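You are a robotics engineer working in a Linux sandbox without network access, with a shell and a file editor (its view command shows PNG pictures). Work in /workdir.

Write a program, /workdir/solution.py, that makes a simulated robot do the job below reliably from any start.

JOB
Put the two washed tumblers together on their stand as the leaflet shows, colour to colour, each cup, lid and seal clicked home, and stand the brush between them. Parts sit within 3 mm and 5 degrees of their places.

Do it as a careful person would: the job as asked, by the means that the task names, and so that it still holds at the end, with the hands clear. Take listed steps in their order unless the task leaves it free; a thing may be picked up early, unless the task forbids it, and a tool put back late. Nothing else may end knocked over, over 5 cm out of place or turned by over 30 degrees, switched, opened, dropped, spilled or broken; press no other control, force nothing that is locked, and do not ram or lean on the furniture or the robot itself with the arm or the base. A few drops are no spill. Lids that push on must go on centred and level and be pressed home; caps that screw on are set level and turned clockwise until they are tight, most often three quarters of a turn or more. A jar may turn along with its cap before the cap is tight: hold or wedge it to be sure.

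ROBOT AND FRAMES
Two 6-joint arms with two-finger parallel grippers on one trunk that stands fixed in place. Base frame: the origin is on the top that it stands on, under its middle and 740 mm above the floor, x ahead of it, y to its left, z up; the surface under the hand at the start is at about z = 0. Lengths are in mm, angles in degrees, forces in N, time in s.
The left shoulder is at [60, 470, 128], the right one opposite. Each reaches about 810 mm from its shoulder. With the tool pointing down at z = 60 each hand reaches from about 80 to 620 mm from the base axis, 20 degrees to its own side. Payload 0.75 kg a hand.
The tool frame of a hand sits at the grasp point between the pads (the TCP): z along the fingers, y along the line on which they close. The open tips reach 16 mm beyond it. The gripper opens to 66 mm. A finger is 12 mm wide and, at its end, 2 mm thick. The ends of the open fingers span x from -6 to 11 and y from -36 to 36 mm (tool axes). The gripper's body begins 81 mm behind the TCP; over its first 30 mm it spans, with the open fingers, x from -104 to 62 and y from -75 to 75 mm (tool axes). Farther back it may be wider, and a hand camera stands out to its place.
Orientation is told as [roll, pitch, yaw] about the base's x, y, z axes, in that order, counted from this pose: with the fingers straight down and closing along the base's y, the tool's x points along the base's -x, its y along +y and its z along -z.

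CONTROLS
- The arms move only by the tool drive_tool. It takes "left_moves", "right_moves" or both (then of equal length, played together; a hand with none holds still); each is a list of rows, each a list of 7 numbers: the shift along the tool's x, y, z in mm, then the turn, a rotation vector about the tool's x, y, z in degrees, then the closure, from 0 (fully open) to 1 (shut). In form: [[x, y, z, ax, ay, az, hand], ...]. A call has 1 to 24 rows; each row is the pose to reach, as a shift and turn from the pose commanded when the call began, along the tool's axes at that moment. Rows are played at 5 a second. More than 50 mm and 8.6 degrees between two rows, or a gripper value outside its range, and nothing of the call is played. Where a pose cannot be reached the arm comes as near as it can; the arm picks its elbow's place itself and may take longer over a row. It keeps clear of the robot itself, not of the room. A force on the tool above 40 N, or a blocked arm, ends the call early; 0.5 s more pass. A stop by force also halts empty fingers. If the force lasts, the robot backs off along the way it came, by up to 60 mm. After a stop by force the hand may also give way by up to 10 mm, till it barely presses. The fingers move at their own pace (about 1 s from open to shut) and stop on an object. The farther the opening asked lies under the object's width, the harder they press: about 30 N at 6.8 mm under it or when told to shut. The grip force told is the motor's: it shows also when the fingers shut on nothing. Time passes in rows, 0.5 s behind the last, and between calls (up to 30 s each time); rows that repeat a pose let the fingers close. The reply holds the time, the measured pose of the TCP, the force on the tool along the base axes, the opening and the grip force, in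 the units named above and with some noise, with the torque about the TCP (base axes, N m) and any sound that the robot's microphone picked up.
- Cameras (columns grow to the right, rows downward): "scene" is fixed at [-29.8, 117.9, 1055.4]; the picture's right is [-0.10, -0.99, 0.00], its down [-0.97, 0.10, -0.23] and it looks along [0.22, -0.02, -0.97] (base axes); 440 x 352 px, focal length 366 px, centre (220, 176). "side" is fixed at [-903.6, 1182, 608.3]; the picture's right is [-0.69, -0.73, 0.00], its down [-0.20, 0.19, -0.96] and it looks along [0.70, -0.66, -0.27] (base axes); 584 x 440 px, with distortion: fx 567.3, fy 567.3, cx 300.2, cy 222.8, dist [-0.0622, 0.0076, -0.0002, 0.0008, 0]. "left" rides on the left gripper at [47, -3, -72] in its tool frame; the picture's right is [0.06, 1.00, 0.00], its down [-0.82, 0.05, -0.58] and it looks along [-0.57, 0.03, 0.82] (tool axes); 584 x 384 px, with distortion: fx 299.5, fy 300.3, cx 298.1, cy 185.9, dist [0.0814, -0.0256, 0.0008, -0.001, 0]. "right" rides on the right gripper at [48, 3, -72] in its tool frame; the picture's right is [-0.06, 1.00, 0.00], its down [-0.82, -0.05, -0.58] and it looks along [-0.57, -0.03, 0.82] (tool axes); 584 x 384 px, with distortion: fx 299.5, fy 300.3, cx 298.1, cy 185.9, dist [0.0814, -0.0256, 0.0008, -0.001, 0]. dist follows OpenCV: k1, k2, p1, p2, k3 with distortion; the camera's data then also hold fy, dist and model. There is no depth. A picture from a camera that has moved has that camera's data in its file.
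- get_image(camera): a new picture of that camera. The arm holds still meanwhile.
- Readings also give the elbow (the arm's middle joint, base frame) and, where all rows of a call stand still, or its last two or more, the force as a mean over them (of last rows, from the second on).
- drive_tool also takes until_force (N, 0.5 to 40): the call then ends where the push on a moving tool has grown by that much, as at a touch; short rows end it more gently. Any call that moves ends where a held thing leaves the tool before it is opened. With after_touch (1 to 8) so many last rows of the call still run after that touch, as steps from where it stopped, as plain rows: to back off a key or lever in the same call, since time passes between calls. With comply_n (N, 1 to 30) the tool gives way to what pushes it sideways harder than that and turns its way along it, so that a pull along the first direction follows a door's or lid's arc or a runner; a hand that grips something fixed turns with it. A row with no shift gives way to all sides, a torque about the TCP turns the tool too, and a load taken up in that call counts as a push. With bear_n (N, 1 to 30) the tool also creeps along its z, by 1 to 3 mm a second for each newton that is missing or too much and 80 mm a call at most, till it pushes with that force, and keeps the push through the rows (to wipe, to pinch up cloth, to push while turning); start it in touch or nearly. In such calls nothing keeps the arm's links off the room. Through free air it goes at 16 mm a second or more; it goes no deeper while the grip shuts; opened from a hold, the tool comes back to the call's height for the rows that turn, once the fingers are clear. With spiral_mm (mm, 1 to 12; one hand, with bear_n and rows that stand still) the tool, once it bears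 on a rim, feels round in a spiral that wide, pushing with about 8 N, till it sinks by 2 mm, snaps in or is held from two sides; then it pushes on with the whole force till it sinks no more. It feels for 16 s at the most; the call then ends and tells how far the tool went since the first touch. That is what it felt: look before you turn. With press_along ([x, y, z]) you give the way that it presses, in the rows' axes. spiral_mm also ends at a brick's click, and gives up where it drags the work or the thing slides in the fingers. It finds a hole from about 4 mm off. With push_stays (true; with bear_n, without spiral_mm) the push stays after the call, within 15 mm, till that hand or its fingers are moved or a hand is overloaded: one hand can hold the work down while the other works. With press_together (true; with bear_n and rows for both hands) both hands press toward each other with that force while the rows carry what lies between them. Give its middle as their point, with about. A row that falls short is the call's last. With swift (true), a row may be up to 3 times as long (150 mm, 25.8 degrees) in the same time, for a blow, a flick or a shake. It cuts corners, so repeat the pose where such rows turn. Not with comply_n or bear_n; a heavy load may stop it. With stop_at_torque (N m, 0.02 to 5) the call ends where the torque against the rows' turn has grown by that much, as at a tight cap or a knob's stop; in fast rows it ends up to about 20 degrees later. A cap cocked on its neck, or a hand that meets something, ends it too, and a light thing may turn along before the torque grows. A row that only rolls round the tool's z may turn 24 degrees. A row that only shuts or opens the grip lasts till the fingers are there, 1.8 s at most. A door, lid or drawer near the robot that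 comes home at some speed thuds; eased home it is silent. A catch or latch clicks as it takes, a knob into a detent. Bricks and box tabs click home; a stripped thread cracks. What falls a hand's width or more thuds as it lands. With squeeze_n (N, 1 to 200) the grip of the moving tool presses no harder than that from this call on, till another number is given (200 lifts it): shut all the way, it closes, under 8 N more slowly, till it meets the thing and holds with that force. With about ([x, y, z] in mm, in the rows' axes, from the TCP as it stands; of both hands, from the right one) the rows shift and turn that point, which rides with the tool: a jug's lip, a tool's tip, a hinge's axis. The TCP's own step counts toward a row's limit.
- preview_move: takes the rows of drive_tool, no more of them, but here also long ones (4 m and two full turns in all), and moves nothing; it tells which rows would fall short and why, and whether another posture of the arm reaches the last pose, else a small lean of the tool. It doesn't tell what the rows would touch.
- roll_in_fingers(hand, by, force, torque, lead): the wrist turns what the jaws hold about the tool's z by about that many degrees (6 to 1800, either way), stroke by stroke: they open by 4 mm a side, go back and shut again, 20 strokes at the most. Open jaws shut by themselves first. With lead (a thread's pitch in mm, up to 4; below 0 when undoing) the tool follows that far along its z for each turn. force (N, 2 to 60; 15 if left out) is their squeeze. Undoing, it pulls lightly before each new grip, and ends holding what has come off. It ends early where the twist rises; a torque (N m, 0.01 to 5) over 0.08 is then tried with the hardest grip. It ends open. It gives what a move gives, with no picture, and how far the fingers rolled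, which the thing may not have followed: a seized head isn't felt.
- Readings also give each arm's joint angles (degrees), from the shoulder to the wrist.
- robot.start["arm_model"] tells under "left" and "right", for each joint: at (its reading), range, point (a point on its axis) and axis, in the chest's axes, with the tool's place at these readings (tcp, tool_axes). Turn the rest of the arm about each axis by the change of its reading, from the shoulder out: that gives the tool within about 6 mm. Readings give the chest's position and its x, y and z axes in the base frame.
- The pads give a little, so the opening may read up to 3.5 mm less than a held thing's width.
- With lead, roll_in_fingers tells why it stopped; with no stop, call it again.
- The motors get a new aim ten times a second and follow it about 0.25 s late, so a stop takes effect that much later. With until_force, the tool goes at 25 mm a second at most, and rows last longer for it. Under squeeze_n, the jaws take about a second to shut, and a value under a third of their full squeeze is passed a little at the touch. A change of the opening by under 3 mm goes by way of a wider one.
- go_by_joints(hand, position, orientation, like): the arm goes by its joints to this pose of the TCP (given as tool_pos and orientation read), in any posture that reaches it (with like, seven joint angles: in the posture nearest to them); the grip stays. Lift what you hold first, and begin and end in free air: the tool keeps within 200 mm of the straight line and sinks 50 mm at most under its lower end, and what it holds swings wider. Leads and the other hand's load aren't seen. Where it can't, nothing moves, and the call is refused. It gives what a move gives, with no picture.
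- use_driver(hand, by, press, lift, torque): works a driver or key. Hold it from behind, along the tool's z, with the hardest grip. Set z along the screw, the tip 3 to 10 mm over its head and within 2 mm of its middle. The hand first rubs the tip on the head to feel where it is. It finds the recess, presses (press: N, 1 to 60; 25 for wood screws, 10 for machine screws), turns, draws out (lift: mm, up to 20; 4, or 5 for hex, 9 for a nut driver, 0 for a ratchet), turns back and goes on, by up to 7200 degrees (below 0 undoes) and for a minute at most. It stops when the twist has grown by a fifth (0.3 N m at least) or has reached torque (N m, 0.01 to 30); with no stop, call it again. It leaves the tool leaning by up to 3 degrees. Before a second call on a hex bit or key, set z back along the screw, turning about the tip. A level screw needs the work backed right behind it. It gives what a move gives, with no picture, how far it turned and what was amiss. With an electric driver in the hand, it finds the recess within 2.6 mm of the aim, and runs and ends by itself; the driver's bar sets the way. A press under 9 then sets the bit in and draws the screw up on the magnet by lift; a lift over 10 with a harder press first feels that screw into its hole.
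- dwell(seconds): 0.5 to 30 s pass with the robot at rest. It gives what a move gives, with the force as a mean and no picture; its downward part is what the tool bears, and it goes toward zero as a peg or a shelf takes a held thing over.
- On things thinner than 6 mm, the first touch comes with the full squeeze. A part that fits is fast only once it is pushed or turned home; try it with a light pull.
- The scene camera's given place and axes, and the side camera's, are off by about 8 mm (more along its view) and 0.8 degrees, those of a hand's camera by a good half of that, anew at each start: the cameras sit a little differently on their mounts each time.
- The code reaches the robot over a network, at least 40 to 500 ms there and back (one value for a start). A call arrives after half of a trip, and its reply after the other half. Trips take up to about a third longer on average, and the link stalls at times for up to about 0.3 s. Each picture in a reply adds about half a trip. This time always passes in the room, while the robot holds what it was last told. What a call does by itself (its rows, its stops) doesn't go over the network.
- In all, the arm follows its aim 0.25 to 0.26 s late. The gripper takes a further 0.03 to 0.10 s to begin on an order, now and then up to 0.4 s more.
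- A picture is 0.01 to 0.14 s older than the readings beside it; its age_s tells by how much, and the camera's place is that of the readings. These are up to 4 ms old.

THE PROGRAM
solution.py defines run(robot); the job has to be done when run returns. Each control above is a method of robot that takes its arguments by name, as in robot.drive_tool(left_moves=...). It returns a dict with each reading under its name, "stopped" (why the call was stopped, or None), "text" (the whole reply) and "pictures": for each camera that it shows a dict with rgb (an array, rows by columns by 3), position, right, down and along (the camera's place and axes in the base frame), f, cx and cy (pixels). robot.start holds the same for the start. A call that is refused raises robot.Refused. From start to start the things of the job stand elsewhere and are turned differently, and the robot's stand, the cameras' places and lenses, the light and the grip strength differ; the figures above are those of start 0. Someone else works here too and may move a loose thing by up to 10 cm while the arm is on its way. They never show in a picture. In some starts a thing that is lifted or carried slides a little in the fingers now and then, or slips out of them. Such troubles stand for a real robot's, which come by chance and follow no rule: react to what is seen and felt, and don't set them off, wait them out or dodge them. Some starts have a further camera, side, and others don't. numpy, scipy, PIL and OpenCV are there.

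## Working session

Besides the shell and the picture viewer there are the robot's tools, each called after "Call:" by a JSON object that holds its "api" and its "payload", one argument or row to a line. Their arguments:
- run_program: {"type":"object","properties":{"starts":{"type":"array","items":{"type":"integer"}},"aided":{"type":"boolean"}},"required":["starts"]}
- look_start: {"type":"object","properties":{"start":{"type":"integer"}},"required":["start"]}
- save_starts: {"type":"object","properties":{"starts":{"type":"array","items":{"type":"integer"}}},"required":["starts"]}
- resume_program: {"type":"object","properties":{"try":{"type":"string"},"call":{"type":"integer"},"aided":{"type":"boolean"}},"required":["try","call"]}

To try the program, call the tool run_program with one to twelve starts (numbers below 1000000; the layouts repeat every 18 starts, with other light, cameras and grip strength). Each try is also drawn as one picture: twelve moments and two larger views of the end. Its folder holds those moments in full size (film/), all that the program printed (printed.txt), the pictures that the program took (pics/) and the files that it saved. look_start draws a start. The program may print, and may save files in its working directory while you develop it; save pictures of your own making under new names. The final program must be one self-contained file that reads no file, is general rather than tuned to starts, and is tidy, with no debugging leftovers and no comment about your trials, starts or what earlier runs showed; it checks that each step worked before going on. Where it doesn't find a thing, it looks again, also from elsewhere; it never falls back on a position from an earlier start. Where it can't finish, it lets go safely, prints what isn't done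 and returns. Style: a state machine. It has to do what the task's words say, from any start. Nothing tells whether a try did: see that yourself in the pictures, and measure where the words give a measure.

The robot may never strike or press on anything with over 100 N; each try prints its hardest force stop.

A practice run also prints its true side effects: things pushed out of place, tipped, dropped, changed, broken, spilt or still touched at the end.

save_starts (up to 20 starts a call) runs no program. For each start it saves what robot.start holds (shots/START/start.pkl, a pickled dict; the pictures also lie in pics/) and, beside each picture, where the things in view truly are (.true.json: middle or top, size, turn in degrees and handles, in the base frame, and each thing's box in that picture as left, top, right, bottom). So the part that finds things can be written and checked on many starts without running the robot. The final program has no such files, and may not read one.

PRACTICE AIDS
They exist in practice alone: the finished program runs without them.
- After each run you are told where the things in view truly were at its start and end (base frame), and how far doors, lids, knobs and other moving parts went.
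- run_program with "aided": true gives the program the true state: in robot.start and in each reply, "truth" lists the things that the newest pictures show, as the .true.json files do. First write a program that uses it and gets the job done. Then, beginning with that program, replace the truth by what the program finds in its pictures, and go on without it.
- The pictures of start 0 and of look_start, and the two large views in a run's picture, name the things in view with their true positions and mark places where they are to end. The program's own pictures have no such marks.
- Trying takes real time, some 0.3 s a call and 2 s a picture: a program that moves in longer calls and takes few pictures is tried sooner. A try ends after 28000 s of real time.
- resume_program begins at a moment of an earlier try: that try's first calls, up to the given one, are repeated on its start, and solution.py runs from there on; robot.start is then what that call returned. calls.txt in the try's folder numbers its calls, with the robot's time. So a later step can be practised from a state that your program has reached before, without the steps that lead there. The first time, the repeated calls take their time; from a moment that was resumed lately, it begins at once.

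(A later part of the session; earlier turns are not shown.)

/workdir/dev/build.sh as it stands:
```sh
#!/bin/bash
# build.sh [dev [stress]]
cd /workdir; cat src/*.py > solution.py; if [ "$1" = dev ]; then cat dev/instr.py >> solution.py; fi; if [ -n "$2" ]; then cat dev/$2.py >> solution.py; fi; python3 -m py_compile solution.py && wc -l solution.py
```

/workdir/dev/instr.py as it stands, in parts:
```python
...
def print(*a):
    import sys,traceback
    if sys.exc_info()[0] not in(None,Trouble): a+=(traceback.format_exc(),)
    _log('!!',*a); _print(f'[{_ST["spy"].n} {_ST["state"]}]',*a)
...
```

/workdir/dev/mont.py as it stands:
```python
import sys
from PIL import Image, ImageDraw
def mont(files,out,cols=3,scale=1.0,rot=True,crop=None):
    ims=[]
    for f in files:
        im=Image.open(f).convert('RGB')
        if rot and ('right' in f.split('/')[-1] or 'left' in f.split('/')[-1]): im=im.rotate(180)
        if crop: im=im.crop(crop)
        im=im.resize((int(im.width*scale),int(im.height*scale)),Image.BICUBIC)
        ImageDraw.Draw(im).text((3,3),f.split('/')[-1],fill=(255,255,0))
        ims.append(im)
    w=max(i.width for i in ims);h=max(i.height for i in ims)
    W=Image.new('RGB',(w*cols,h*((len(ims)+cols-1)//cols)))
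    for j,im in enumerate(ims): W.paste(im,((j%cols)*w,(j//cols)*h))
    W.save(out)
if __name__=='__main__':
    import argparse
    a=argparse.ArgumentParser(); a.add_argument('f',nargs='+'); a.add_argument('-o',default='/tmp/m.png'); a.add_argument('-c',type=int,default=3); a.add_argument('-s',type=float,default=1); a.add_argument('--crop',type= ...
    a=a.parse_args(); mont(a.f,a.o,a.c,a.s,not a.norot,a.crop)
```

```bash
cd /workdir; cat src/e_arm.py
```

```text
# -------------------------------------------------------------------- arms

PAD = np.array([3.4, 0, 11])        # where the fingers bear on a part, in their frame


class Trouble(Exception):
    """A step did not go as planned."""


class Link:
    """Passes calls on to the robot, hands the readings to the arms and keeps the sounds that were heard."""

    def __init__(self, robot):
        self.robot, self.arms, self.sounds = robot, {}, []

    def call(self, control, **arguments):
        try:
            reply = getattr(self.robot, control)(**arguments)
        except self.robot.Refused as refusal:
            raise Trouble(f'{control} was refused: {refusal}') from refusal
        self.sounds += re.findall('snap|pop', str(reply.get('heard', '')))
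        if control != 'get_image':
            stopped = reply['stopped'] or 'out of reach' in reply['text']
            for arm in self.arms.values():
                arm.read(reply)
                arm.aim_known &= not stopped
                if f'{arm.side} hand out of reach' in reply['text']:
                    arm.dead_ends.append(arm.q)
            if stopped:
                raise Trouble(reply['stopped'] or 'out of reach')
        return reply


class Arm:
    """One arm: its readings, the estimate of its true pose, and its motion."""
    OPEN = 66.
    # reading minus command after a joint has last moved down or up its scale, in degrees
    LAG = np.array([[.2, .5, .9, .25, .35, .2], [-.2, .1, 0., -.25, -.25, -.2]])
    SLACK = np.array([.06, .1, .06, .04, .04, .1])      # smaller turns are not worth making
    GIVE = np.array([.2, .125, .15, .6, .5, 1.])        # degrees per N m

    def __init__(self, link, side, belief):
        self.link, self.side = link, side
        self.closure, self.held = 0., None
        self.learned = np.zeros((2, 6))
        self.dead_ends = []     # readings at which it would go no farther, or not come to rest
        self.read(link.robot.start)
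        self.aim, self.aim_known = self.q - self.lag(self.q).mean(0), False
        data = link.robot.start['pictures'][side]
        self.lens, self.mount = Lens(data), inverse(forward(side, self.q)) @ camera_pose(data)
        self.flange = Flange(belief, side, self.q)
        self.camera = Node(belief, self.flange, self.mount, (3.2, 3.2, 5.5, .5, .5, .5))
        self.fingers = Thing(belief, 'fingers', '', finger_shape(self.OPEN))
        self.fingers.put(self.flange, self.flange.frame(), (.8, .3, .8, .3, .3, .3), self.flange.frame())

    def read(self, reply):
        def told(name):
            return reply[f'{self.side}_{name}']
        rotation = Rotation.from_euler('xyz', told('orientation'), degrees=True).as_matrix() @ FINGERS_DOWN
        self.q = np.delete(told('joint angles'), 2)
        self.q = self.sharpened(pose(told('tool_pos'), rotation))
        self.width = told('grip_width')

    def sharpened(self, tool):
        """The joint readings, made to agree with the more finely told tool pose."""
        near, twists = forward(self.side, self.q, True)
        weight = np.r_[[.4] * 3, np.ones(3), [.2] * 6]
        rows = np.vstack([adjoint(inverse(near)) @ twists, np.eye(6)]) * weight[:, None]
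        wanted = np.r_[pose_step(inverse(near) @ tool), np.zeros(6)] * weight
        return self.q + np.linalg.lstsq(rows, wanted, rcond=None)[0]

    def frame(self, q=None):
        """Where the fingers truly are at these readings."""
        return self.flange.frame(self.q if q is None else q) @ self.fingers.local

    def solve(self, frame):
        """The readings at which the fingers truly are at the frame, or None."""
        q = self.flange.readings_for(frame @ inverse(self.fingers.local))
        return q if joint_margin(q) > 0 else None

    def awkwardness(self, q):
        """Joints near their limits, a twisted wrist and a stretched arm make for coarse work, a dead end for none."""
        if q is None:
            return np.inf
        balks = sum(np.abs(q - end).max() < 20 for end in self.dead_ends)
        return 40 / (joint_margin(q) + 2) + abs(q[3]) / 40 + abs(q[5]) / 60 + max(0, 45 - q[2]) / 3 + 3 * balks ** 2

    def camera_at(self, frame):
        return frame @ inverse(self.fingers.local) @ self.camera.local

    def blocks(self, frame, width=None):
        return [apply(frame, block) for block in hand_blocks(self.width if width is None else width)]

    def body(self, q, width=OPEN, load=None):
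        """Points on the hand, its load and the forearm at readings q, and the berth that each should keep."""
        frame, (points, berth) = self.frame(q), hand_points(round(width))
        load = np.zeros((0, 3)) if load is None else load
        forearm = np.linspace(apply(frame, (0, 0, -200)), elbow_at(self.side, q), 7)
        return (np.vstack([apply(frame, np.vstack([points, load])), forearm]),
                np.r_[berth, np.zeros(len(load)), np.full(len(forearm), 45)])

    def lag(self, q):
        lag = self.LAG + self.learned
        lag[0, 1] += 1.4 * joint_load(self.side, q)[1]
        return lag

    def send(self, aims):
        """Plays joint commands as rows."""
        for first in range(0, len(aims), 24):
            some, base = aims[first:first + 24], inverse(forward(self.side, self.aim))
            rows = [[*pose_step(base @ forward(self.side, aim)).tolist(), self.closure] for aim in some]
            self.link.call('drive_tool', **{self.side + '_moves': rows})
            self.aim = some[-1]

    def anchor(self):
        """Makes the robot's commanded pose known again, after the start or a stop."""
        if not self.aim_known:
            self.aim = self.q - self.lag(self.q).mean(0)
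            tool = forward(self.side, self.aim)
            angles = Rotation.from_matrix(tool[:3, :3] @ FINGERS_DOWN).as_euler('xyz', degrees=True)
            self.link.call('go_by_joints', hand=self.side, position=tool[:3, 3].tolist(),
                           orientation=angles.tolist(), like=np.insert(self.q, 2, 0).tolist())
            self.aim_known = True

    def rows_along(self, aims, pace, ease):
        """Spaces commands along a chain of joint commands: fast in the middle, slow at the ends."""
        steps = [pose_step(inverse(forward(self.side, a)) @ forward(self.side, b)) for a, b in zip(aims, aims[1:])]
        travelled = np.cumsum([0] + [max(np.linalg.norm(s[:3]), 5.8 * np.linalg.norm(s[3:]), 1e-3) for s in steps])
        marks = [0.]
        while marks[-1] < travelled[-1]:
            marks.append(marks[-1] + min(ease, pace, max(12., .6 * (travelled[-1] - marks[-1]))))
            ease *= 2.2
        marks = travelled[-1] * (1 - np.array(marks[-2::-1]) / marks[-1])
        return list(np.array([np.interp(marks, travelled, joint) for joint in np.transpose(aims)]).T)

    def move(self, *legs, pace=42., ease=8., learn=True):
        """Goes along chains of joint readings, leading each joint by the lag of the way it turns."""
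        self.anchor()
        start, q, aim, rows = self.q, self.q, self.aim, []
        way = np.full(6, -1)
        for leg in legs:
            aims = [aim]
            aim = np.r_[q[0] - self.lag(q)[:, 0].mean(), aim[1:]]
            for goal in leg:
                pieces = int(np.abs(goal - q).max() / 3) + 1
                turning = np.abs(goal - q) > self.SLACK
                way = np.where(turning, goal > q, way)
                for share in np.arange(1, pieces + 1) / pieces:
                    between = q + (goal - q) * share
                    aim = np.where(turning, between - self.lag(between)[way, range(6)], aim)
                    aims.append(aim)
                q = np.where(turning, goal, q)
            rows += self.rows_along(aims, pace, ease)
        self.send(rows)
        for joint in np.flatnonzero((np.abs(self.q - start) > .1) & (way >= 0) & learn):
            self.learned[way[joint], joint] += .6 * np.clip(self.q[joint] - q[joint], -.6, .6)

    def straight(self, goal, start=None):
        """Joint readings along the straight line to the goal, or None if some are out of reach."""
        start = self.frame() if start is None else start
        step = pose_step(inverse(start) @ goal)
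        pieces = int(max(np.linalg.norm(step[:3]), 4 * np.linalg.norm(step[3:])) / 15) + 1
        chain = [self.solve(start @ step_pose(step * i / pieces)) for i in range(1, pieces + 1)]
        return None if any(q is None for q in chain) else chain

    def glide(self, goal, pace=20., ease=3., learn=True):
        chain = self.straight(goal)
        if chain is None:
            raise Trouble(f'the {self.side} hand cannot reach its goal')
        self.move(chain, pace=pace, ease=ease, learn=learn)

    def creep(self, point, target):
        """Brings a point that rides on the fingers to a target near by.

        The big joints stick when they turn back. So the arm only sinks, by the elbow alone where the shoulder
        would have to rise for it, and the wrist does the sideways part.
        """
        off, twists = target - apply(self.frame(), point), self.twists(target)
        sinking = np.array([0, 0, min(off[2], 0), 0, 0, 0])
        step = np.linalg.solve(twists, sinking)
        if step[1] < 0:
            step = np.r_[0, 0, np.linalg.solve(twists[2:, 2:], sinking[2:])]
        aside = off[:2] - twists[:2] @ step
        if np.hypot(*aside) > .4:
            step[3:5] += np.clip(np.linalg.lstsq(twists[:2, 3:5], aside, rcond=.15)[0], -1, 1)
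        self.move([self.q + step], pace=10., ease=4., learn=False)

    def settle(self, goal, point, tolerance):
        """Comes to rest with a point that rides on the fingers over its place in the goal, always from above."""
        self.glide(goal)
        for attempt in range(12):
            off, slack = apply(goal, point) - apply(self.frame(), point), .3 * max(attempt - 3, 0)
            if np.hypot(*off[:2]) > 3.5 or off[2] > 2.5 + slack:
                self.glide(raised(goal, 7 * (off[2] > 2.5)))
            elif np.hypot(*off[:2]) > tolerance + slack or -off[2] > max(tolerance, 1.5) + slack:
                self.creep(point, apply(goal, point) - .25 * off[2] * UP)
            else:
                return
        self.dead_ends.append(self.q)
        raise Trouble(f'the {self.side} hand does not come to rest at its goal')

    def twists(self, point):
        """How a point on the hand moves and turns per degree of each joint."""
        return adjoint(pose(-point)) @ forward(self.side, self.q + self.flange.offsets(self.q), True)[1]

    def push(self, rest, force):
        """Commands the soft joints so far beyond the rest command that the fingers bear down with a force."""
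        lever = self.twists(apply(self.frame(), PAD))[2]
        self.send([rest - self.GIVE * np.degrees(force * lever) / 1000])

    def relax(self):
        """Takes all load off what the fingers touch."""
        self.anchor()
        self.send(self.rows_along([self.aim, self.q - self.lag(self.q).mean(0)], 25., 25.))

    def set_fingers(self, width):
        self.anchor()
        self.closure = float(np.clip(1 - width / self.OPEN, 0, 1))
        self.send([self.aim] * 2)

    def open_wide(self):
        if self.closure:
            self.set_fingers(self.OPEN)
```

```bash
cd /workdir; P=runs/043_start302/pics; python3 dev/mont.py $P/260_left.png $P/271_left.png $P/276_left.png $P/280_left.png $P/287_left.png $P/295_left.png $P/299_left.png $P/305_left.png $P/311_left.png -o /tmp/m.png -c 3; head -5 runs/043_start302/calls.txt; sed -n 195,252p runs/043_start302/calls.txt | tr '\n' ';'; ls $P | grep png | tr '\n' ' '
```

```text
1 1.4 s go_by_joints
2 4.7 s drive_tool
3 4.8 s get_image
4 6.7 s drive_tool
5 6.8 s get_image
195 273.5 s get_image;196 274.0 s get_image;197 275.2 s drive_tool;198 276.6 s drive_tool;199 277.6 s drive_tool;200 278.6 s drive_tool;201 279.5 s drive_tool;202 280.5 s drive_tool;203 281.5 s drive_tool;204 282.6 s drive_tool;205 283.4 s drive_tool;206 284.2 s drive_tool;207 285.1 s drive_tool;208 285.9 s drive_tool;209 286.7 s drive_tool;210 287.6 s drive_tool;211 288.4 s drive_tool;212 289.4 s drive_tool;213 291.1 s drive_tool;214 292.3 s drive_tool;215 292.4 s get_image;216 292.9 s get_image;217 295.0 s drive_tool;218 295.1 s get_image;219 296.6 s drive_tool;220 298.4 s drive_tool;221 300.2 s drive_tool;222 301.2 s drive_tool;223 302.4 s drive_tool;224 304.1 s drive_tool;225 305.5 s drive_tool;226 311.0 s drive_tool;227 314.0 s drive_tool;228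 314.2 s get_image;229 315.6 s drive_tool;230 316.7 s drive_tool;231 317.7 s drive_tool;232 318.5 s drive_tool;233 319.4 s drive_tool;234 320.6 s drive_tool;235 322.2 s drive_tool;236 323.9 s drive_tool;237 325.3 s drive_tool;238 325.4 s get_image;239 327.8 s get_image;240 335.8 s drive_tool;241 337.1 s drive_tool;242 337.2 s get_image;243 344.4 s drive_tool;244 344.5 s get_image;245 352.9 s drive_tool;246 353.1 s get_image;247 363.1 s drive_tool;248 363.9 s drive_tool;249 365.3 s drive_tool;250 370.9 s drive_tool;251 374.1 s drive_tool;252 374.2 s get_image;000_left.png 000_right.png 000_scene.png 000_side.png 003_left.png 006_left.png 008_left.png 010_left.png 014_right.png 017_right.png 019_right.png 021_right.png 024_right.png 033_left.png 034_right.png 036_left.png 037_right.png 048_left.png 049_right.png 052_left.png 062_right.png 063_left.png 066_right.png 067_left.png 087_right.png 088_left.png 090_left.png 102_right.png 103_left.png 105_right.png 106_left.png 127_right.png 128_left.png 131_left.png 138_right.png 139_left.png 141_right.png 142_left.png 158_right.png 159_left.png 163_right.png 171_left.png 172_right.png 174_left.png 176_right.png 197_left.png 198_right.png 202_right.png 212_right.png 222_left.png 223_right.png 225_left.png 226_right.png 246_left.png 247_right.png 249_right.png 260_left.png 271_left.png 272_right.png 276_left.png 278_right.png 280_left.png 287_left.png 295_left.png 296_right.png 299_left.png 300_left.png 301_left.png 305_left.png 311_left.png 312_right.png 316_left.png 317_left.png 319_left.png 321_left.png 323_left.png 325_left.png 327_left.png 330_left.png 332_left.png 334_left.png 336_left.png 338_left.png 341_left.png 343_left.png 345_right.png 347_right.png 352_right.png 354_right.png 356_right.png 358_right.png 361_right.png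 363_right.png 365_right.png 367_right.png 369_right.png 373_left.png 379_left.png 380_right.png 384_left.png 385_left.png 386_left.png 389_left.png 397_left.png 398_right.png 401_left.png 404_left.png 407_left.png 410_left.png 418_left.png 419_right.png 421_left.png 424_left.png 428_left.png 431_left.png 440_left.png 441_right.png 446_left.png 447_left.png 448_left.png 450_left.png 452_left.png 454_left.png 456_left.png 458_left.png 460_left.png 462_left.png 465_left.png 467_left.png 469_left.png 471_right.png 473_right.png 475_left.png 480_right.png 483_right.png 485_right.png 487_right.png 489_right.png 491_right.png 493_right.png 496_right.png 498_right.png 502_left.png 513_left.png 514_right.png 518_left.png 519_left.png 521_left.png 526_right.png 534_left.png 535_right.png 537_left.png 538_right.png 546_left.png 547_right.png 552_left.png 560_left.png 561_right.png 564_left.png 568_right.png 570_left.png 575_left.png 584_left.png 585_right.png 588_left.png 589_left.png 592_right.png 594_left.png 596_right.png 598_left.png 600_left.png 604_left.png 606_left.png 609_right.png 611_left.png 613_left.png 615_left.png 617_right.png 619_right.png 621_right.png 623_right.png 626_left.png 628_left.png 630_right.png 633_right.png 635_left.png 637_right.png 639_right.png 642_right.png 646_right.png 656_left.png 657_right.png 659_left.png 660_right.png 668_left.png 669_right.png 671_right.png 682_left.png 683_right.png 685_left.png 686_right.png 699_left.png 700_right.png 704_right.png 712_left.png 713_right.png 717_left.png 718_right.png 730_left.png 739_left.png 740_right.png 744_right.png 747_right.png 756_left.png 757_right.png 760_left.png 761_right.png 771_left.png 780_left.png 781_right.png 783_left.png 787_right.png 795_left.png 796_right.png 799_left.png 800_right.png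 810_left.png 818_left.png 819_right.png 822_right.png 824_left.png 825_right.png 
```

View /tmp/m.png

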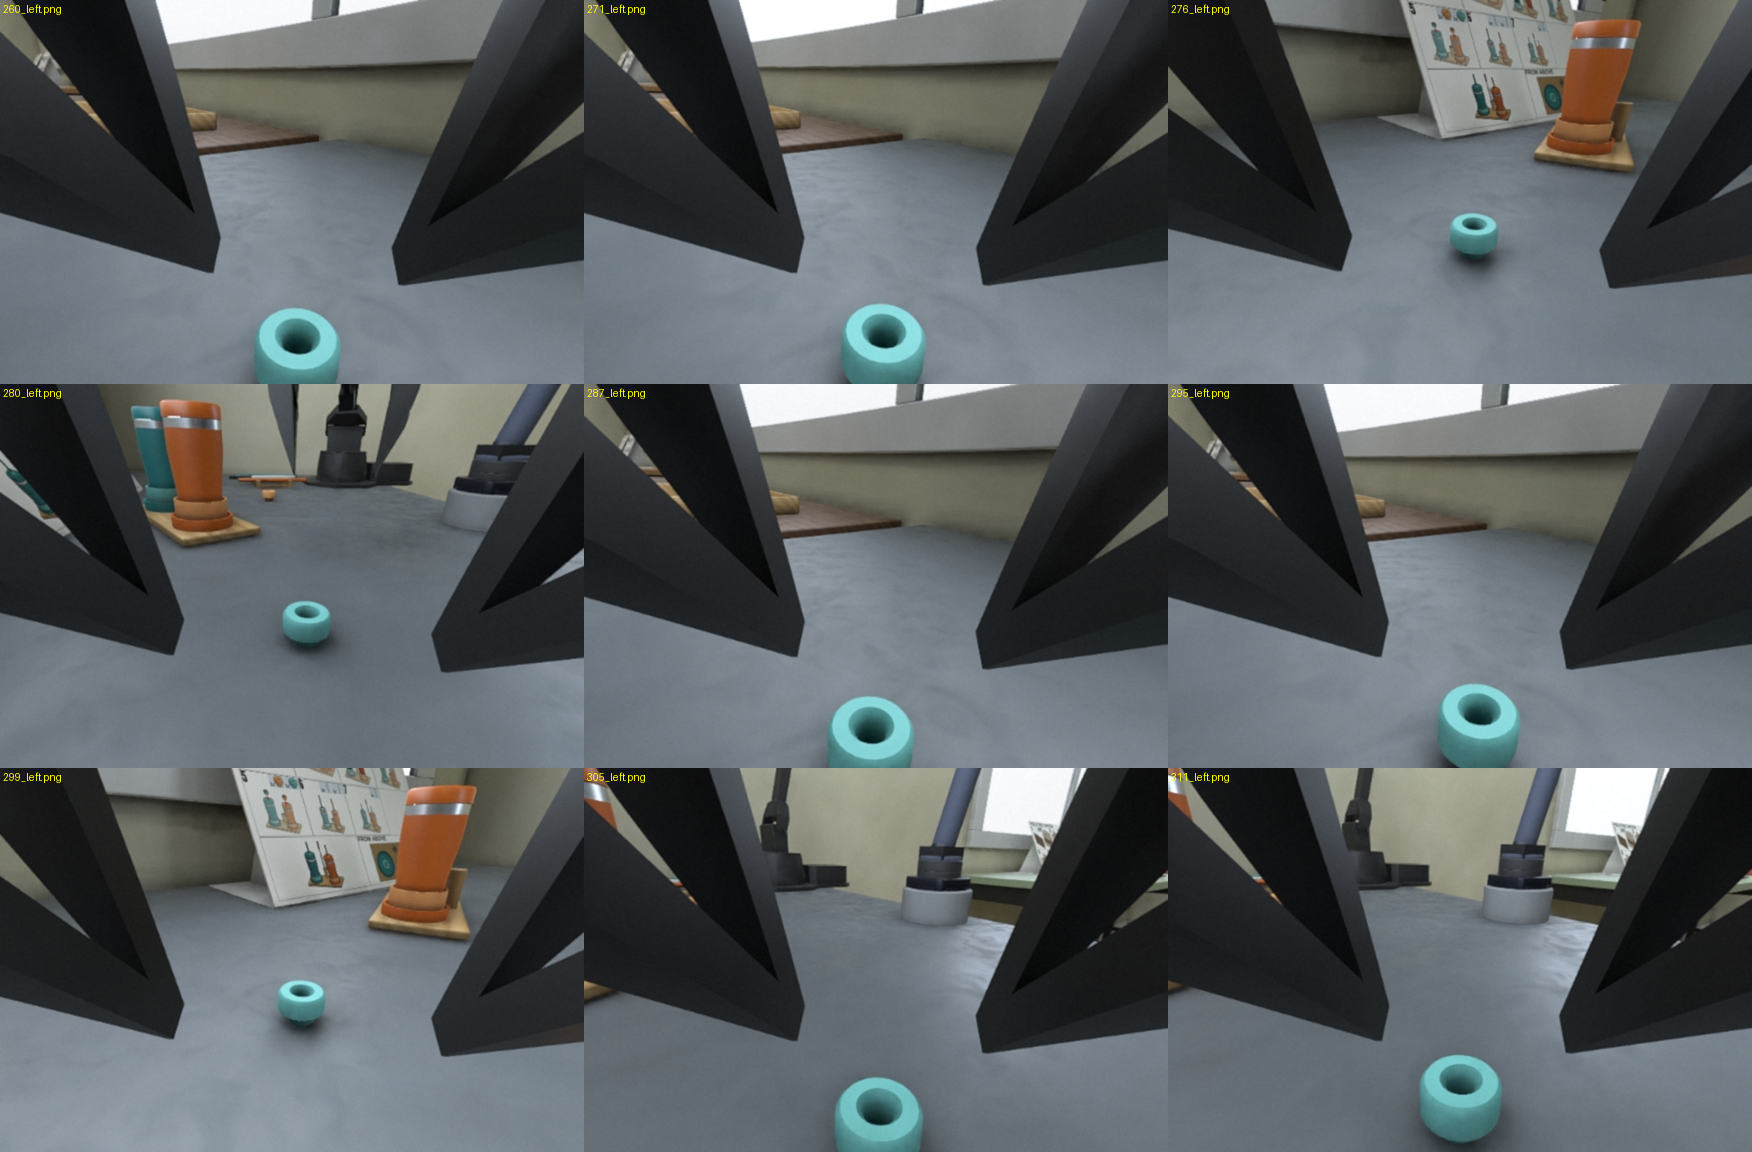

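```bash
cd /workdir; cat > solution.py <<'EOF'
def run(robot):
    print(robot.start['text'])
    print(robot.start.get('truth'))
    for cam in ('left', 'scene'):
        r = robot.get_image(camera=cam)
        print([t for t in r.get('truth', []) if 'seal' in str(t)])
    r = robot.dwell(seconds=1)
    print(r['text'])
EOF
```

```text
(no output)
```

Call:
{"api": "resume_program", "payload": {
  "try": "043_start302",
  "call": 234,
  "aided": true
}}

```text
start 302: the program ran to its end; ended at 323 s after 3 calls; force stops 0; side effects: none; picture: runs/044_start302/film.png
truly, at the start (base frame, mm): tumbler stand middle [405.0, -29.0, 29.0], turned 119.0 degrees; teal silicone boot middle [187.0, -168.0, 15.0], turned -50.0 degrees; teal straw middle [265.0, -481.0, 18.0], turned -85.0 degrees; orange silicone boot middle [207.0, 191.0, 15.0], turned 91.0 degrees; orange straw middle [257.0, -393.0, 18.0], turned -85.0 degrees; straw brush middle [280.0, -435.0, 19.0], turned -85.0 degrees; teal tumbler middle [416.0, 143.0, 53.0], turned -95.0 degrees; teal tumbler lid middle [315.0, 157.0, 11.0], turned 165.0 degrees; teal straw seal middle [300.0, 251.0, 10.0], turned -88.0 degrees; orange tumbler middle [464.0, 266.0, 53.0], turned -112.0 degrees; orange tumbler lid middle [354.0, -189.0, 11.0], turned -93.0 degrees; orange straw seal middle [285.0, -204.0, 10.0], turned -64.0 degrees; leaflet middle [625.0, -86.0, 133.0], turned -88.0 degrees
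truly, at the end (base frame, mm): tumbler stand middle [406.0, -30.0, 29.0], turned 119.0 degrees; teal silicone boot middle [439.0, -76.0, 27.0], turned -91.0 degrees; teal straw middle [265.0, -481.0, 18.0], turned -85.0 degrees; orange silicone boot middle [384.0, 21.0, 27.0], turned 100.0 degrees; orange straw middle [257.0, -393.0, 18.0], turned -85.0 degrees; straw brush middle [280.0, -435.0, 19.0], turned -85.0 degrees; teal tumbler middle [439.0, -76.0, 69.0], turned -117.0 degrees; teal tumbler lid middle [439.0, -76.0, 123.0], turned 158.0 degrees; teal straw seal middle [300.0, 251.0, 10.0], turned -88.0 degrees; orange tumbler middle [384.0, 21.0, 69.0], turned -151.0 degrees; orange tumbler lid middle [384.0, 21.0, 123.0], turned -66.0 degrees; orange straw seal middle [285.0, -204.0, 10.0], turned -64.0 degrees; leaflet middle [625.0, -86.0, 133.0], turned -88.0 degrees
23.0]}, {'name': 'straw brush', 'centre': [280.0, -435.0, 19.0], 'size': [10.0, 10.0, 174.0], 'yaw': -85.0, 'tilt': 90, 'foot_top_z': [13.0, 24.0]}, {'name': 'teal tumbler', 'centre': [439.0, -76.0, 69.0], 'size': [58.0, 58.0, 105.0], 'yaw': -117.0, 'tilt': 0, 'foot_top_z': [16.0, 121.0]}, {'name': 'teal tumbler lid', 'centre': [439.0, -76.0, 123.0], 'size': [59.0, 59.0, 22.0], 'yaw': 158.0, 'tilt': 0, 'foot_top_z': [112.0, 134.0]}, {'name': 'teal straw seal', 'centre': [300.0, 251.0, 10.0], 'size': [27.0, 27.0, 19.0], 'yaw': -88.0, 'tilt': 0, 'foot_top_z': [0.0, 19.0]}, {'name': 'orange tumbler', 'centre': [384.0, 21.0, 69.0], 'size': [58.0, 58.0, 105.0], 'yaw': -151.0, 'tilt': 0, 'foot_top_z': [16.0, 121.0]}, {'name': 'orange tumbler lid', 'centre': [384.0, 21.0, 123.0], 'size': [59.0, 59.0, 22.0], 'yaw': -66.0, 'tilt': 0, 'foot_top_z': [112.0, 134.0]}, {'name': 'orange straw seal', 'centre':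 [285.0, -204.0, 10.0], 'size': [27.0, 27.0, 19.0], 'yaw': -64.0, 'tilt': 0, 'foot_top_z': [0.0, 19.0]}, {'name': 'leaflet', 'centre': [625.0, -86.0, 133.0], 'size': [420.0, 193.0, 265.0], 'yaw': -88.0, 'tilt': 0, 'foot_top_z': [0.0, 265.0]}]
[{'name': 'teal straw seal', 'centre': [300.0, 251.0, 10.0], 'size': [27.0, 27.0, 19.0], 'yaw': -88.0, 'tilt': 0, 'foot_top_z': [0.0, 19.0]}, {'name': 'orange straw seal', 'centre': [285.0, -204.0, 10.0], 'size': [27.0, 27.0, 19.0], 'yaw': -64.0, 'tilt': 0, 'foot_top_z': [0.0, 19.0]}]
[{'name': 'teal straw seal', 'centre': [300.0, 251.0, 10.0], 'size': [27.0, 27.0, 19.0], 'yaw': -88.0, 'tilt': 0, 'foot_top_z': [0.0, 19.0]}, {'name': 'orange straw seal', 'centre': [285.0, -204.0, 10.0], 'size': [27.0, 27.0, 19.0], 'yaw': -64.0, 'tilt': 0, 'foot_top_z': [0.0, 19.0]}]
clock: 322.6
left_tool_pos: [293.6, 242.2, 36.2]
left_orientation: [-1.1, -33.3, 47.3]
left_contact_force: [1.3, -0.3, 1.3]
left_mean force: [-0.2, -0.33, 0.85]
left_ft_torque: [0.03, 0.04, 0.05]
left_grip_width: 46.0
left_gripper_force: 0.0
left_joint angles: [62.9, 12.7, 0.0, 120.3, -35.7, 63.6, 130.8]
left_elbow: [115.9, 359.1, 408.1]
right_tool_pos: [386.7, 19.6, 171.0]
right_orientation: [-1.9, -19.2, 44.0]
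right_contact_force: [-1.0, -0.5, 0.6]
right_mean force: [-0.24, -0.5, 0.28]
right_ft_torque: [-0.02, -0.01, -0.03]
right_grip_width: 66.0
right_gripper_force: 0.1
right_joint angles: [58.5, 36.8, 0.0, 48.0, -6.7, 77.1, 15.3]
right_elbow: [179.0, -276.0, 331.8]
chest position: [-0.0, -0.1, 127.9]
chest axes: [[1.0, 0.0, 0.0], [0.0, 1.0, 0.0], [0.0, 0.0, 1.0]]
```

```bash
cd /workdir; dev/build.sh; cmp solution.py /tmp/solution_v15_clean.py && echo restored; ls runs | tail -3
```

```text
2382 solution.py
restored
043_start310
043_start311
044_start302
```

```bash
cd /workdir; ls runs/044_start302 runs/044_start302/pics runs/044_start302/film; head -c 1500 runs/044_start302/printed.txt; tail -8 runs/044_start302/calls.txt
```

```text
runs/044_start302:
calls.txt
film
film.png
pics
printed.txt
solution.py

runs/044_start302/film:
00_0s.png
01_18s.png
02_60s.png
03_82s.png
04_100s.png
05_119s.png
06_142s.png
07_172s.png
08_205s.png
09_255s.png
10_301s.png
11_323s.png

runs/044_start302/pics:
269_left.json
269_left.png
270_scene.json
270_scene.png
clock: 320.6
left_tool_pos: [293.8, 241.9, 36.5]
left_orientation: [-1.2, -33.3, 47.3]
left_contact_force: [0.5, -1.2, 1.0]
left_ft_torque: [0.06, 0.02, 0.05]
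left_grip_width: 46.0
left_gripper_force: 0.0
left_joint angles: [62.9, 12.7, 0.0, 120.2, -35.6, 63.6, 130.8]
left_elbow: [116.1, 359.9, 407.9]
right_tool_pos: [386.7, 19.6, 171.2]
right_orientation: [-1.9, -19.2, 44.0]
right_contact_force: [-0.6, -0.6, 0.8]
right_ft_torque: [0.01, -0.03, 0.02]
right_grip_width: 66.0
right_gripper_force: 0.2
right_joint angles: [58.5, 36.8, 0.0, 48.0, -6.7, 77.1, 15.3]
right_elbow: [179.0, -276.0, 333.2]
left joints allow a turn about the tool's z of: [300.0, -40.0]
chest position: [-0.0, -0.1, 127.9]
chest axes: [[1.0, 0.0, 0.0], [0.0, 1.0, 0.0], [0.0, 0.0, 1.0]]
[{'name': 'tumbler stand', 'centre': [406.0, -30.0, 29.0], 'size': [200.0, 96.0, 57.0], 'yaw': 119.0, 'tilt': 0, 'foot_top_z': [0.0, 57.0]}, {'name': 'teal silicone boot', 'centre': [439.0, -76.0, 27.0], 'size': [59.0, 59.0, 30.0], 'yaw': -91.0, 'tilt': 0, 'foot_top_z': [12.0, 42.0]}, {'name': 'teal straw', 'centre': [265.0, -481.0, 18.0], 'size': [8.0, 8.0, 170.0], 'yaw': -85.0, 'tilt': 90, 'foot_top_z': [13.0, 23.0]}, {'name': 'orange silicone boot', 'centre': [384.0, 21.0, 27.0], 'size': [59.0, 59.0, 30.0], 'yaw': 100.0, 'tilt': 0, 'foot_top_z': [12.0, 42.0]}, {'name': 'orange straw', 'centre': [257.0, -393.0, 18.0], 'size': [8.0, 8.0, 170.0], 'yaw': -85.0, 'tilt': 90, 'foot_top_z': [13.0, 23.0]}, {'name': 'straw brush', 'c230 316.7 s drive_tool
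231 317.7 s drive_tool
232 318.5 s drive_tool
233 319.4 s drive_tool
234 320.6 s drive_tool
235 320.7 s get_image
236 320.9 s get_image
237 322.6 s dwell
```

View /workdir/runs/044_start302/film.png

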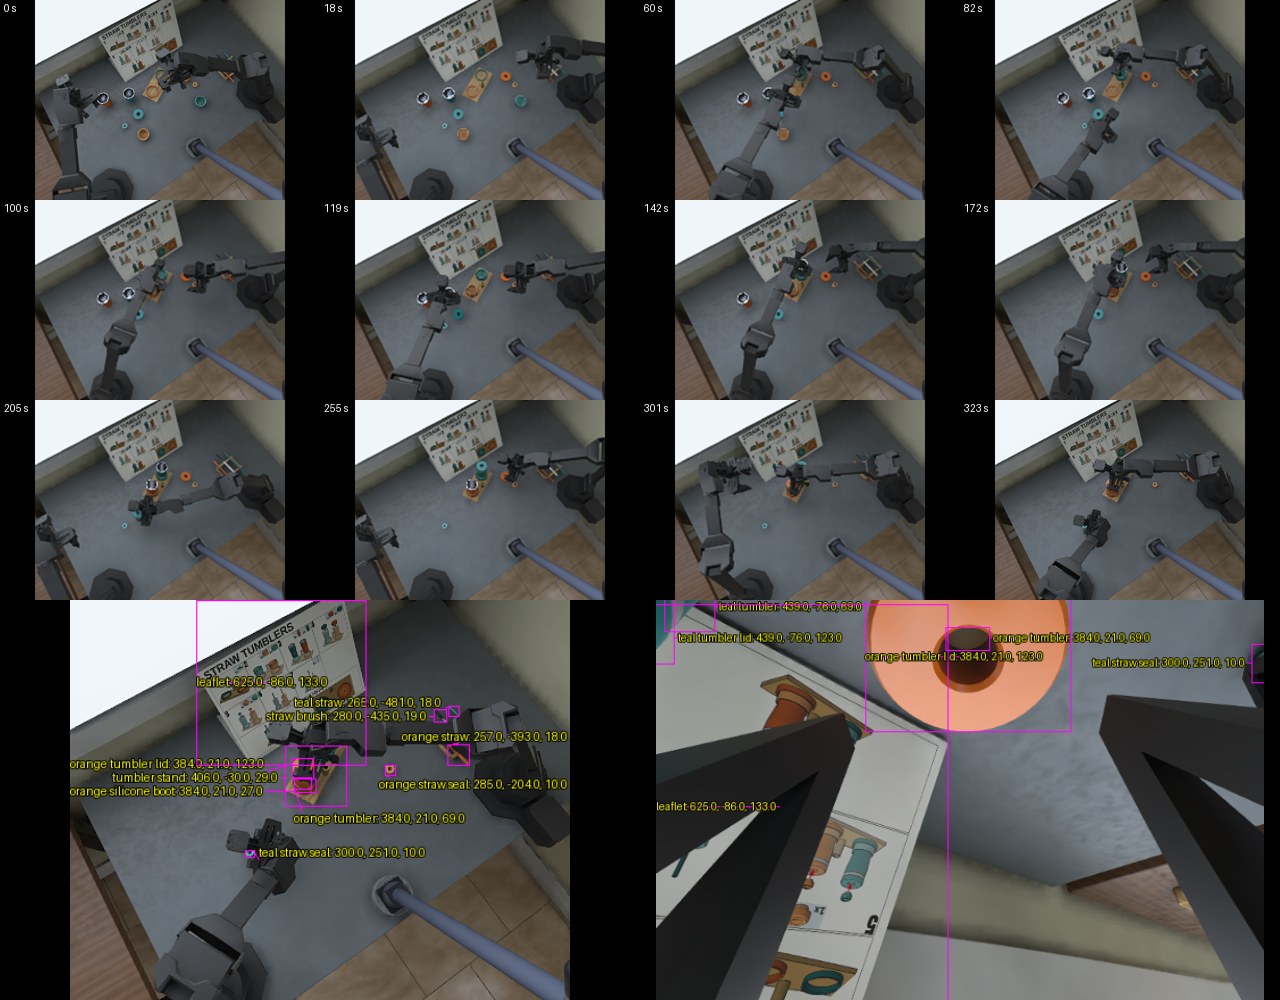

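```bash
cd /workdir; python3 dev/mont.py runs/044_start302/pics/269_left.png -o /tmp/m.png -c 1 -s 2; cat runs/044_start302/pics/269_left.json; sed -n 1,120p src/b_shapes.py | grep -n -i "finger\|def " 
```

```text
{"position": [241.0, 182.7, 70.0], "right": [-0.7589, 0.6492, -0.0512], "down": [0.2052, 0.313, 0.9274], "along": [0.618, 0.6932, -0.3707], "f": 299.5, "cx": 298.1, "cy": 185.9, "fy": 300.3, "dist": [0.0814, -0.0256, 0.0008, -0.001, 0], "model": "radial", "age_s": 0.033}8:    def __init__(self, outline, paints, marked=(), at=(0, 0, 0)):
18:    def ring(rz, angles):
22:    def facing(self, stretch, rz, angles, eye):
27:    def edges(self, eye, spacing):
47:    def patches(self, eye):
61:    def hides(self, points, eye):
78:    def __init__(self, lines, paint='.', points=np.zeros((0, 3)), area=0.):
82:    def edges(self, eye, spacing):
87:    def patches(self, eye):
91:    def hides(self, points, eye):
98:    def __init__(self, *pieces, ends=()):
106:    def edges(self, eye):
110:    def patches(self, eye):
```

View /tmp/m.png

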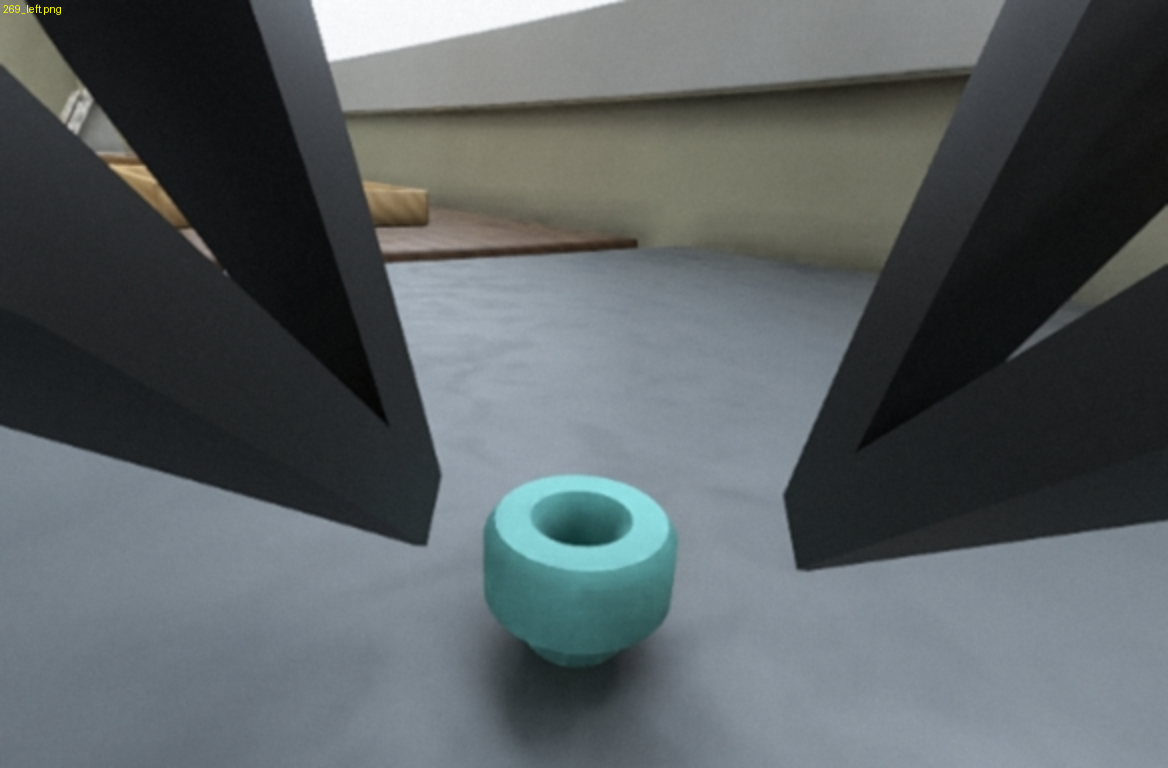

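```bash
cd /workdir; python3 dev/mont.py runs/043_start30[0-5]/pics/000_left.png runs/043_start302/pics/000_right.png start0/pics/000_left.png start0/pics/000_right.png -o /tmp/m.png -c 3; sed -n 112,201p src/b_shapes.py
```

```text
        return (np.vstack([np.zeros((0, 3))] + [points for points, _, _ in found]),
                np.array([PAINTS.index(paint) for points, paint, _ in found for _ in points], int),
                np.concatenate([np.zeros(0)] + [area for _, _, area in found]))


PAINTS = 'topwnld'                  # teal, orange, pale orange, wood, neutral, lighter or darker than all round
COLOURS = ('teal', 'orange')
BOARD, BOARD_TOP = np.array([100., 48.]), 12.      # half the board's length and width, and its height
RING_AT = {'teal': (-56, -5.9, BOARD_TOP), 'orange': (56, -5.9, BOARD_TOP)}
TUBE_AT = (0, 31.4, BOARD_TOP)
OUTLINES = {
    'ring': ([(30.55, 0), (35.4, 0), (35.4, 12.4), (32.45, 12.4), (30.55, 10.5)], '.ccc.', (0, 1)),
    'boot': ([(0, 0), (27.9, 0), (29.4, 2.4), (29.5, 30), (27.05, 30), (25.7, 4.3), (0, 4.3)], 'c.c.cc.', (3, 4)),
    'cup': ([(0, 0), (22.4, 0), (24.6, 2.3), (24.6, 25), (26, 45), (28.1, 65), (29, 80), (28.9, 96.5),
             (28.9, 105), (26.7, 105), (20, 4), (0, 4)], 'c.ccccc.....', (7,)),
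    'lid': ([(0, 10), (9.1, 10), (9.1, 0), (23.3, 0), (25.1, 2.2), (25.1, 8.65), (29.4, 8.65), (29.4, 19.55),
             (27.95, 21.9), (10.7, 21.9), (9.1, 20.4), (9.1, 11), (0, 11)], '..c..cc.c....', (2, 10)),
    'seal': ([(0, 9), (4.85, 9), (4.85, 0), (7.4, 0), (8.4, 1.7), (8.4, 7.85), (13.4, 7.85), (13.4, 16.7), (12, 19),
              (7.05, 19), (4.85, 15.8), (4.85, 10), (0, 10)], '..c..cc.c....', (2, 9)),
    'straw': ([(0, 0), (4, 0), (4, 170), (0, 170)], '.c..', ()),
    'brush': ([(0, 0), (3.4, 0), (4.8, 2), (4.8, 112), (2.1, 115.7), (0, 115.7)], '..n...', ()),
    'bristles': ([(0, 134.3), (1, 134.3), (4.3, 137), (4.3, 172), (1, 174.3), (0, 174.3)], '..n...', ()),
}
RESTS = {'stand': (0,), 'boot': (0, 90, 180), 'cup': (0, 87, 180), 'lid': (0, 90, 180), 'seal': (0, 51, 90, 180),
         'straw': (90,), 'brush': (90,)}        # the tilts at which a thing can rest on the table


def paint_of(kind, colour):
    return 'p' if colour == 'orange' and kind in ('boot', 'seal') else colour[:1] or 'l'


def turned(kind, colour='', at=(0, 0, 0)):
    outline, paints, marked = OUTLINES[kind]
    return Turned(outline, paints.replace('c', paint_of(kind, colour)), marked, at)


def part_shape(kind, colour):
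    if kind == 'brush':
        return Shape(turned(kind), turned('bristles'), ends=[('d', 134.5, -1), ('d', 174, 1)])
    return Shape(turned(kind, colour), ends=[(colour[0], 0, -1), (colour[0], 170, 1)] if kind == 'straw' else ())


def stand_shape():
    corners = [(*BOARD * side, BOARD_TOP - .5) for side in ((-1, -1), (1, -1), (1, 1), (-1, 1))]
    wood = [(x, y, BOARD_TOP + .3) for x in (-88, -57, -20, 20, 57, 88) for y in (-43, -6, 40)
            if y != -6 or abs(x) == 57]
    board = Flat(list(zip(corners, np.roll(corners, 1, 0))), 'w', wood, 90)
    tube = Turned([(6.2, 0), (10.2, 0), (10.2, 45.8), (6.2, 45.8)], '.w..', (3,), TUBE_AT)
    return Shape(board, tube, *(turned('ring', colour, RING_AT[colour]) for colour in COLOURS))


def finger_shape(width):
    """The edges of the two fingers that their own camera sees."""
    lines = np.array([[(-15.9, 3.9, -23), (-1.65, -.1, 15.8)], [(-1.65, -.1, 15.8), (8.4, -.07, 15.8)],
                      [(8.4, 1.3, 15.8), (16, 19, -23)]]) + [0, width / 2, 0]
    return Shape(Flat(np.vstack([lines, lines * [1, -1, 1]])))


def slab(near, far):
    """Corners of a block between two cross-sections, each (x from, x to, y from, y to, z)."""
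    return np.array([(x, y, s[4]) for s in (near, far) for x in s[:2] for y in s[2:4]], float)


def hand_blocks(width):
    """The hand as blocks in the tool frame: four for the fingers, then carriage, rail, camera, bracket, wrist."""
    half = width / 2
    finger = [slab((-1.7, 8.4, 0, 1.5, 15.8), (-16, 16, 3.9, 19, -23)) + [0, half, 0],
              slab((-16, 16, 3.9, 19, -23), (-27, 25, 6, 24, -46)) + [0, half, 0]]
    return finger + [f * [1, -1, 1] for f in finger] + [
        slab((-28, 33, -half - 26, half + 26, -44), (-28, 33, -half - 32, half + 32, -72)),
        slab((-27, 27, -75, 75, -72), (-27, 27, -75, 75, -102)),
        slab((27, 62, -16, 16, -66), (27, 62, -16, 16, -100)),
        slab((-104, -27, -24, 24, -81), (-104, -27, -24, 24, -128)),
        slab((-35, 35, -42, 42, -102), (-35, 35, -42, 42, -230))]


@functools.lru_cache
def hand_points(width):
    """Points over the hand's surface, and the berth that each should keep from things."""
    points = []
    for block in hand_blocks(width):
        corners = block.reshape(2, 2, 2, 3)
        spacing = 30 if block[0, 2] < -100 else 16
        shares = [np.linspace(0, 1, int(np.abs(np.diff(corners, axis=i)).max() / spacing) + 2) for i in range(3)]
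        blend = np.einsum('ia,jb,kc,abcx->ijkx', *(np.c_[1 - s, s] for s in shares), corners)
        outer = np.ones(blend.shape[:3], bool)
        outer[1:-1, 1:-1, 1:-1] = False
        points.append(blend[outer])
    points = np.vstack(points)
    return points, np.interp(points[:, 2], [-45, 8], [8, 0])
```

View /tmp/m.png

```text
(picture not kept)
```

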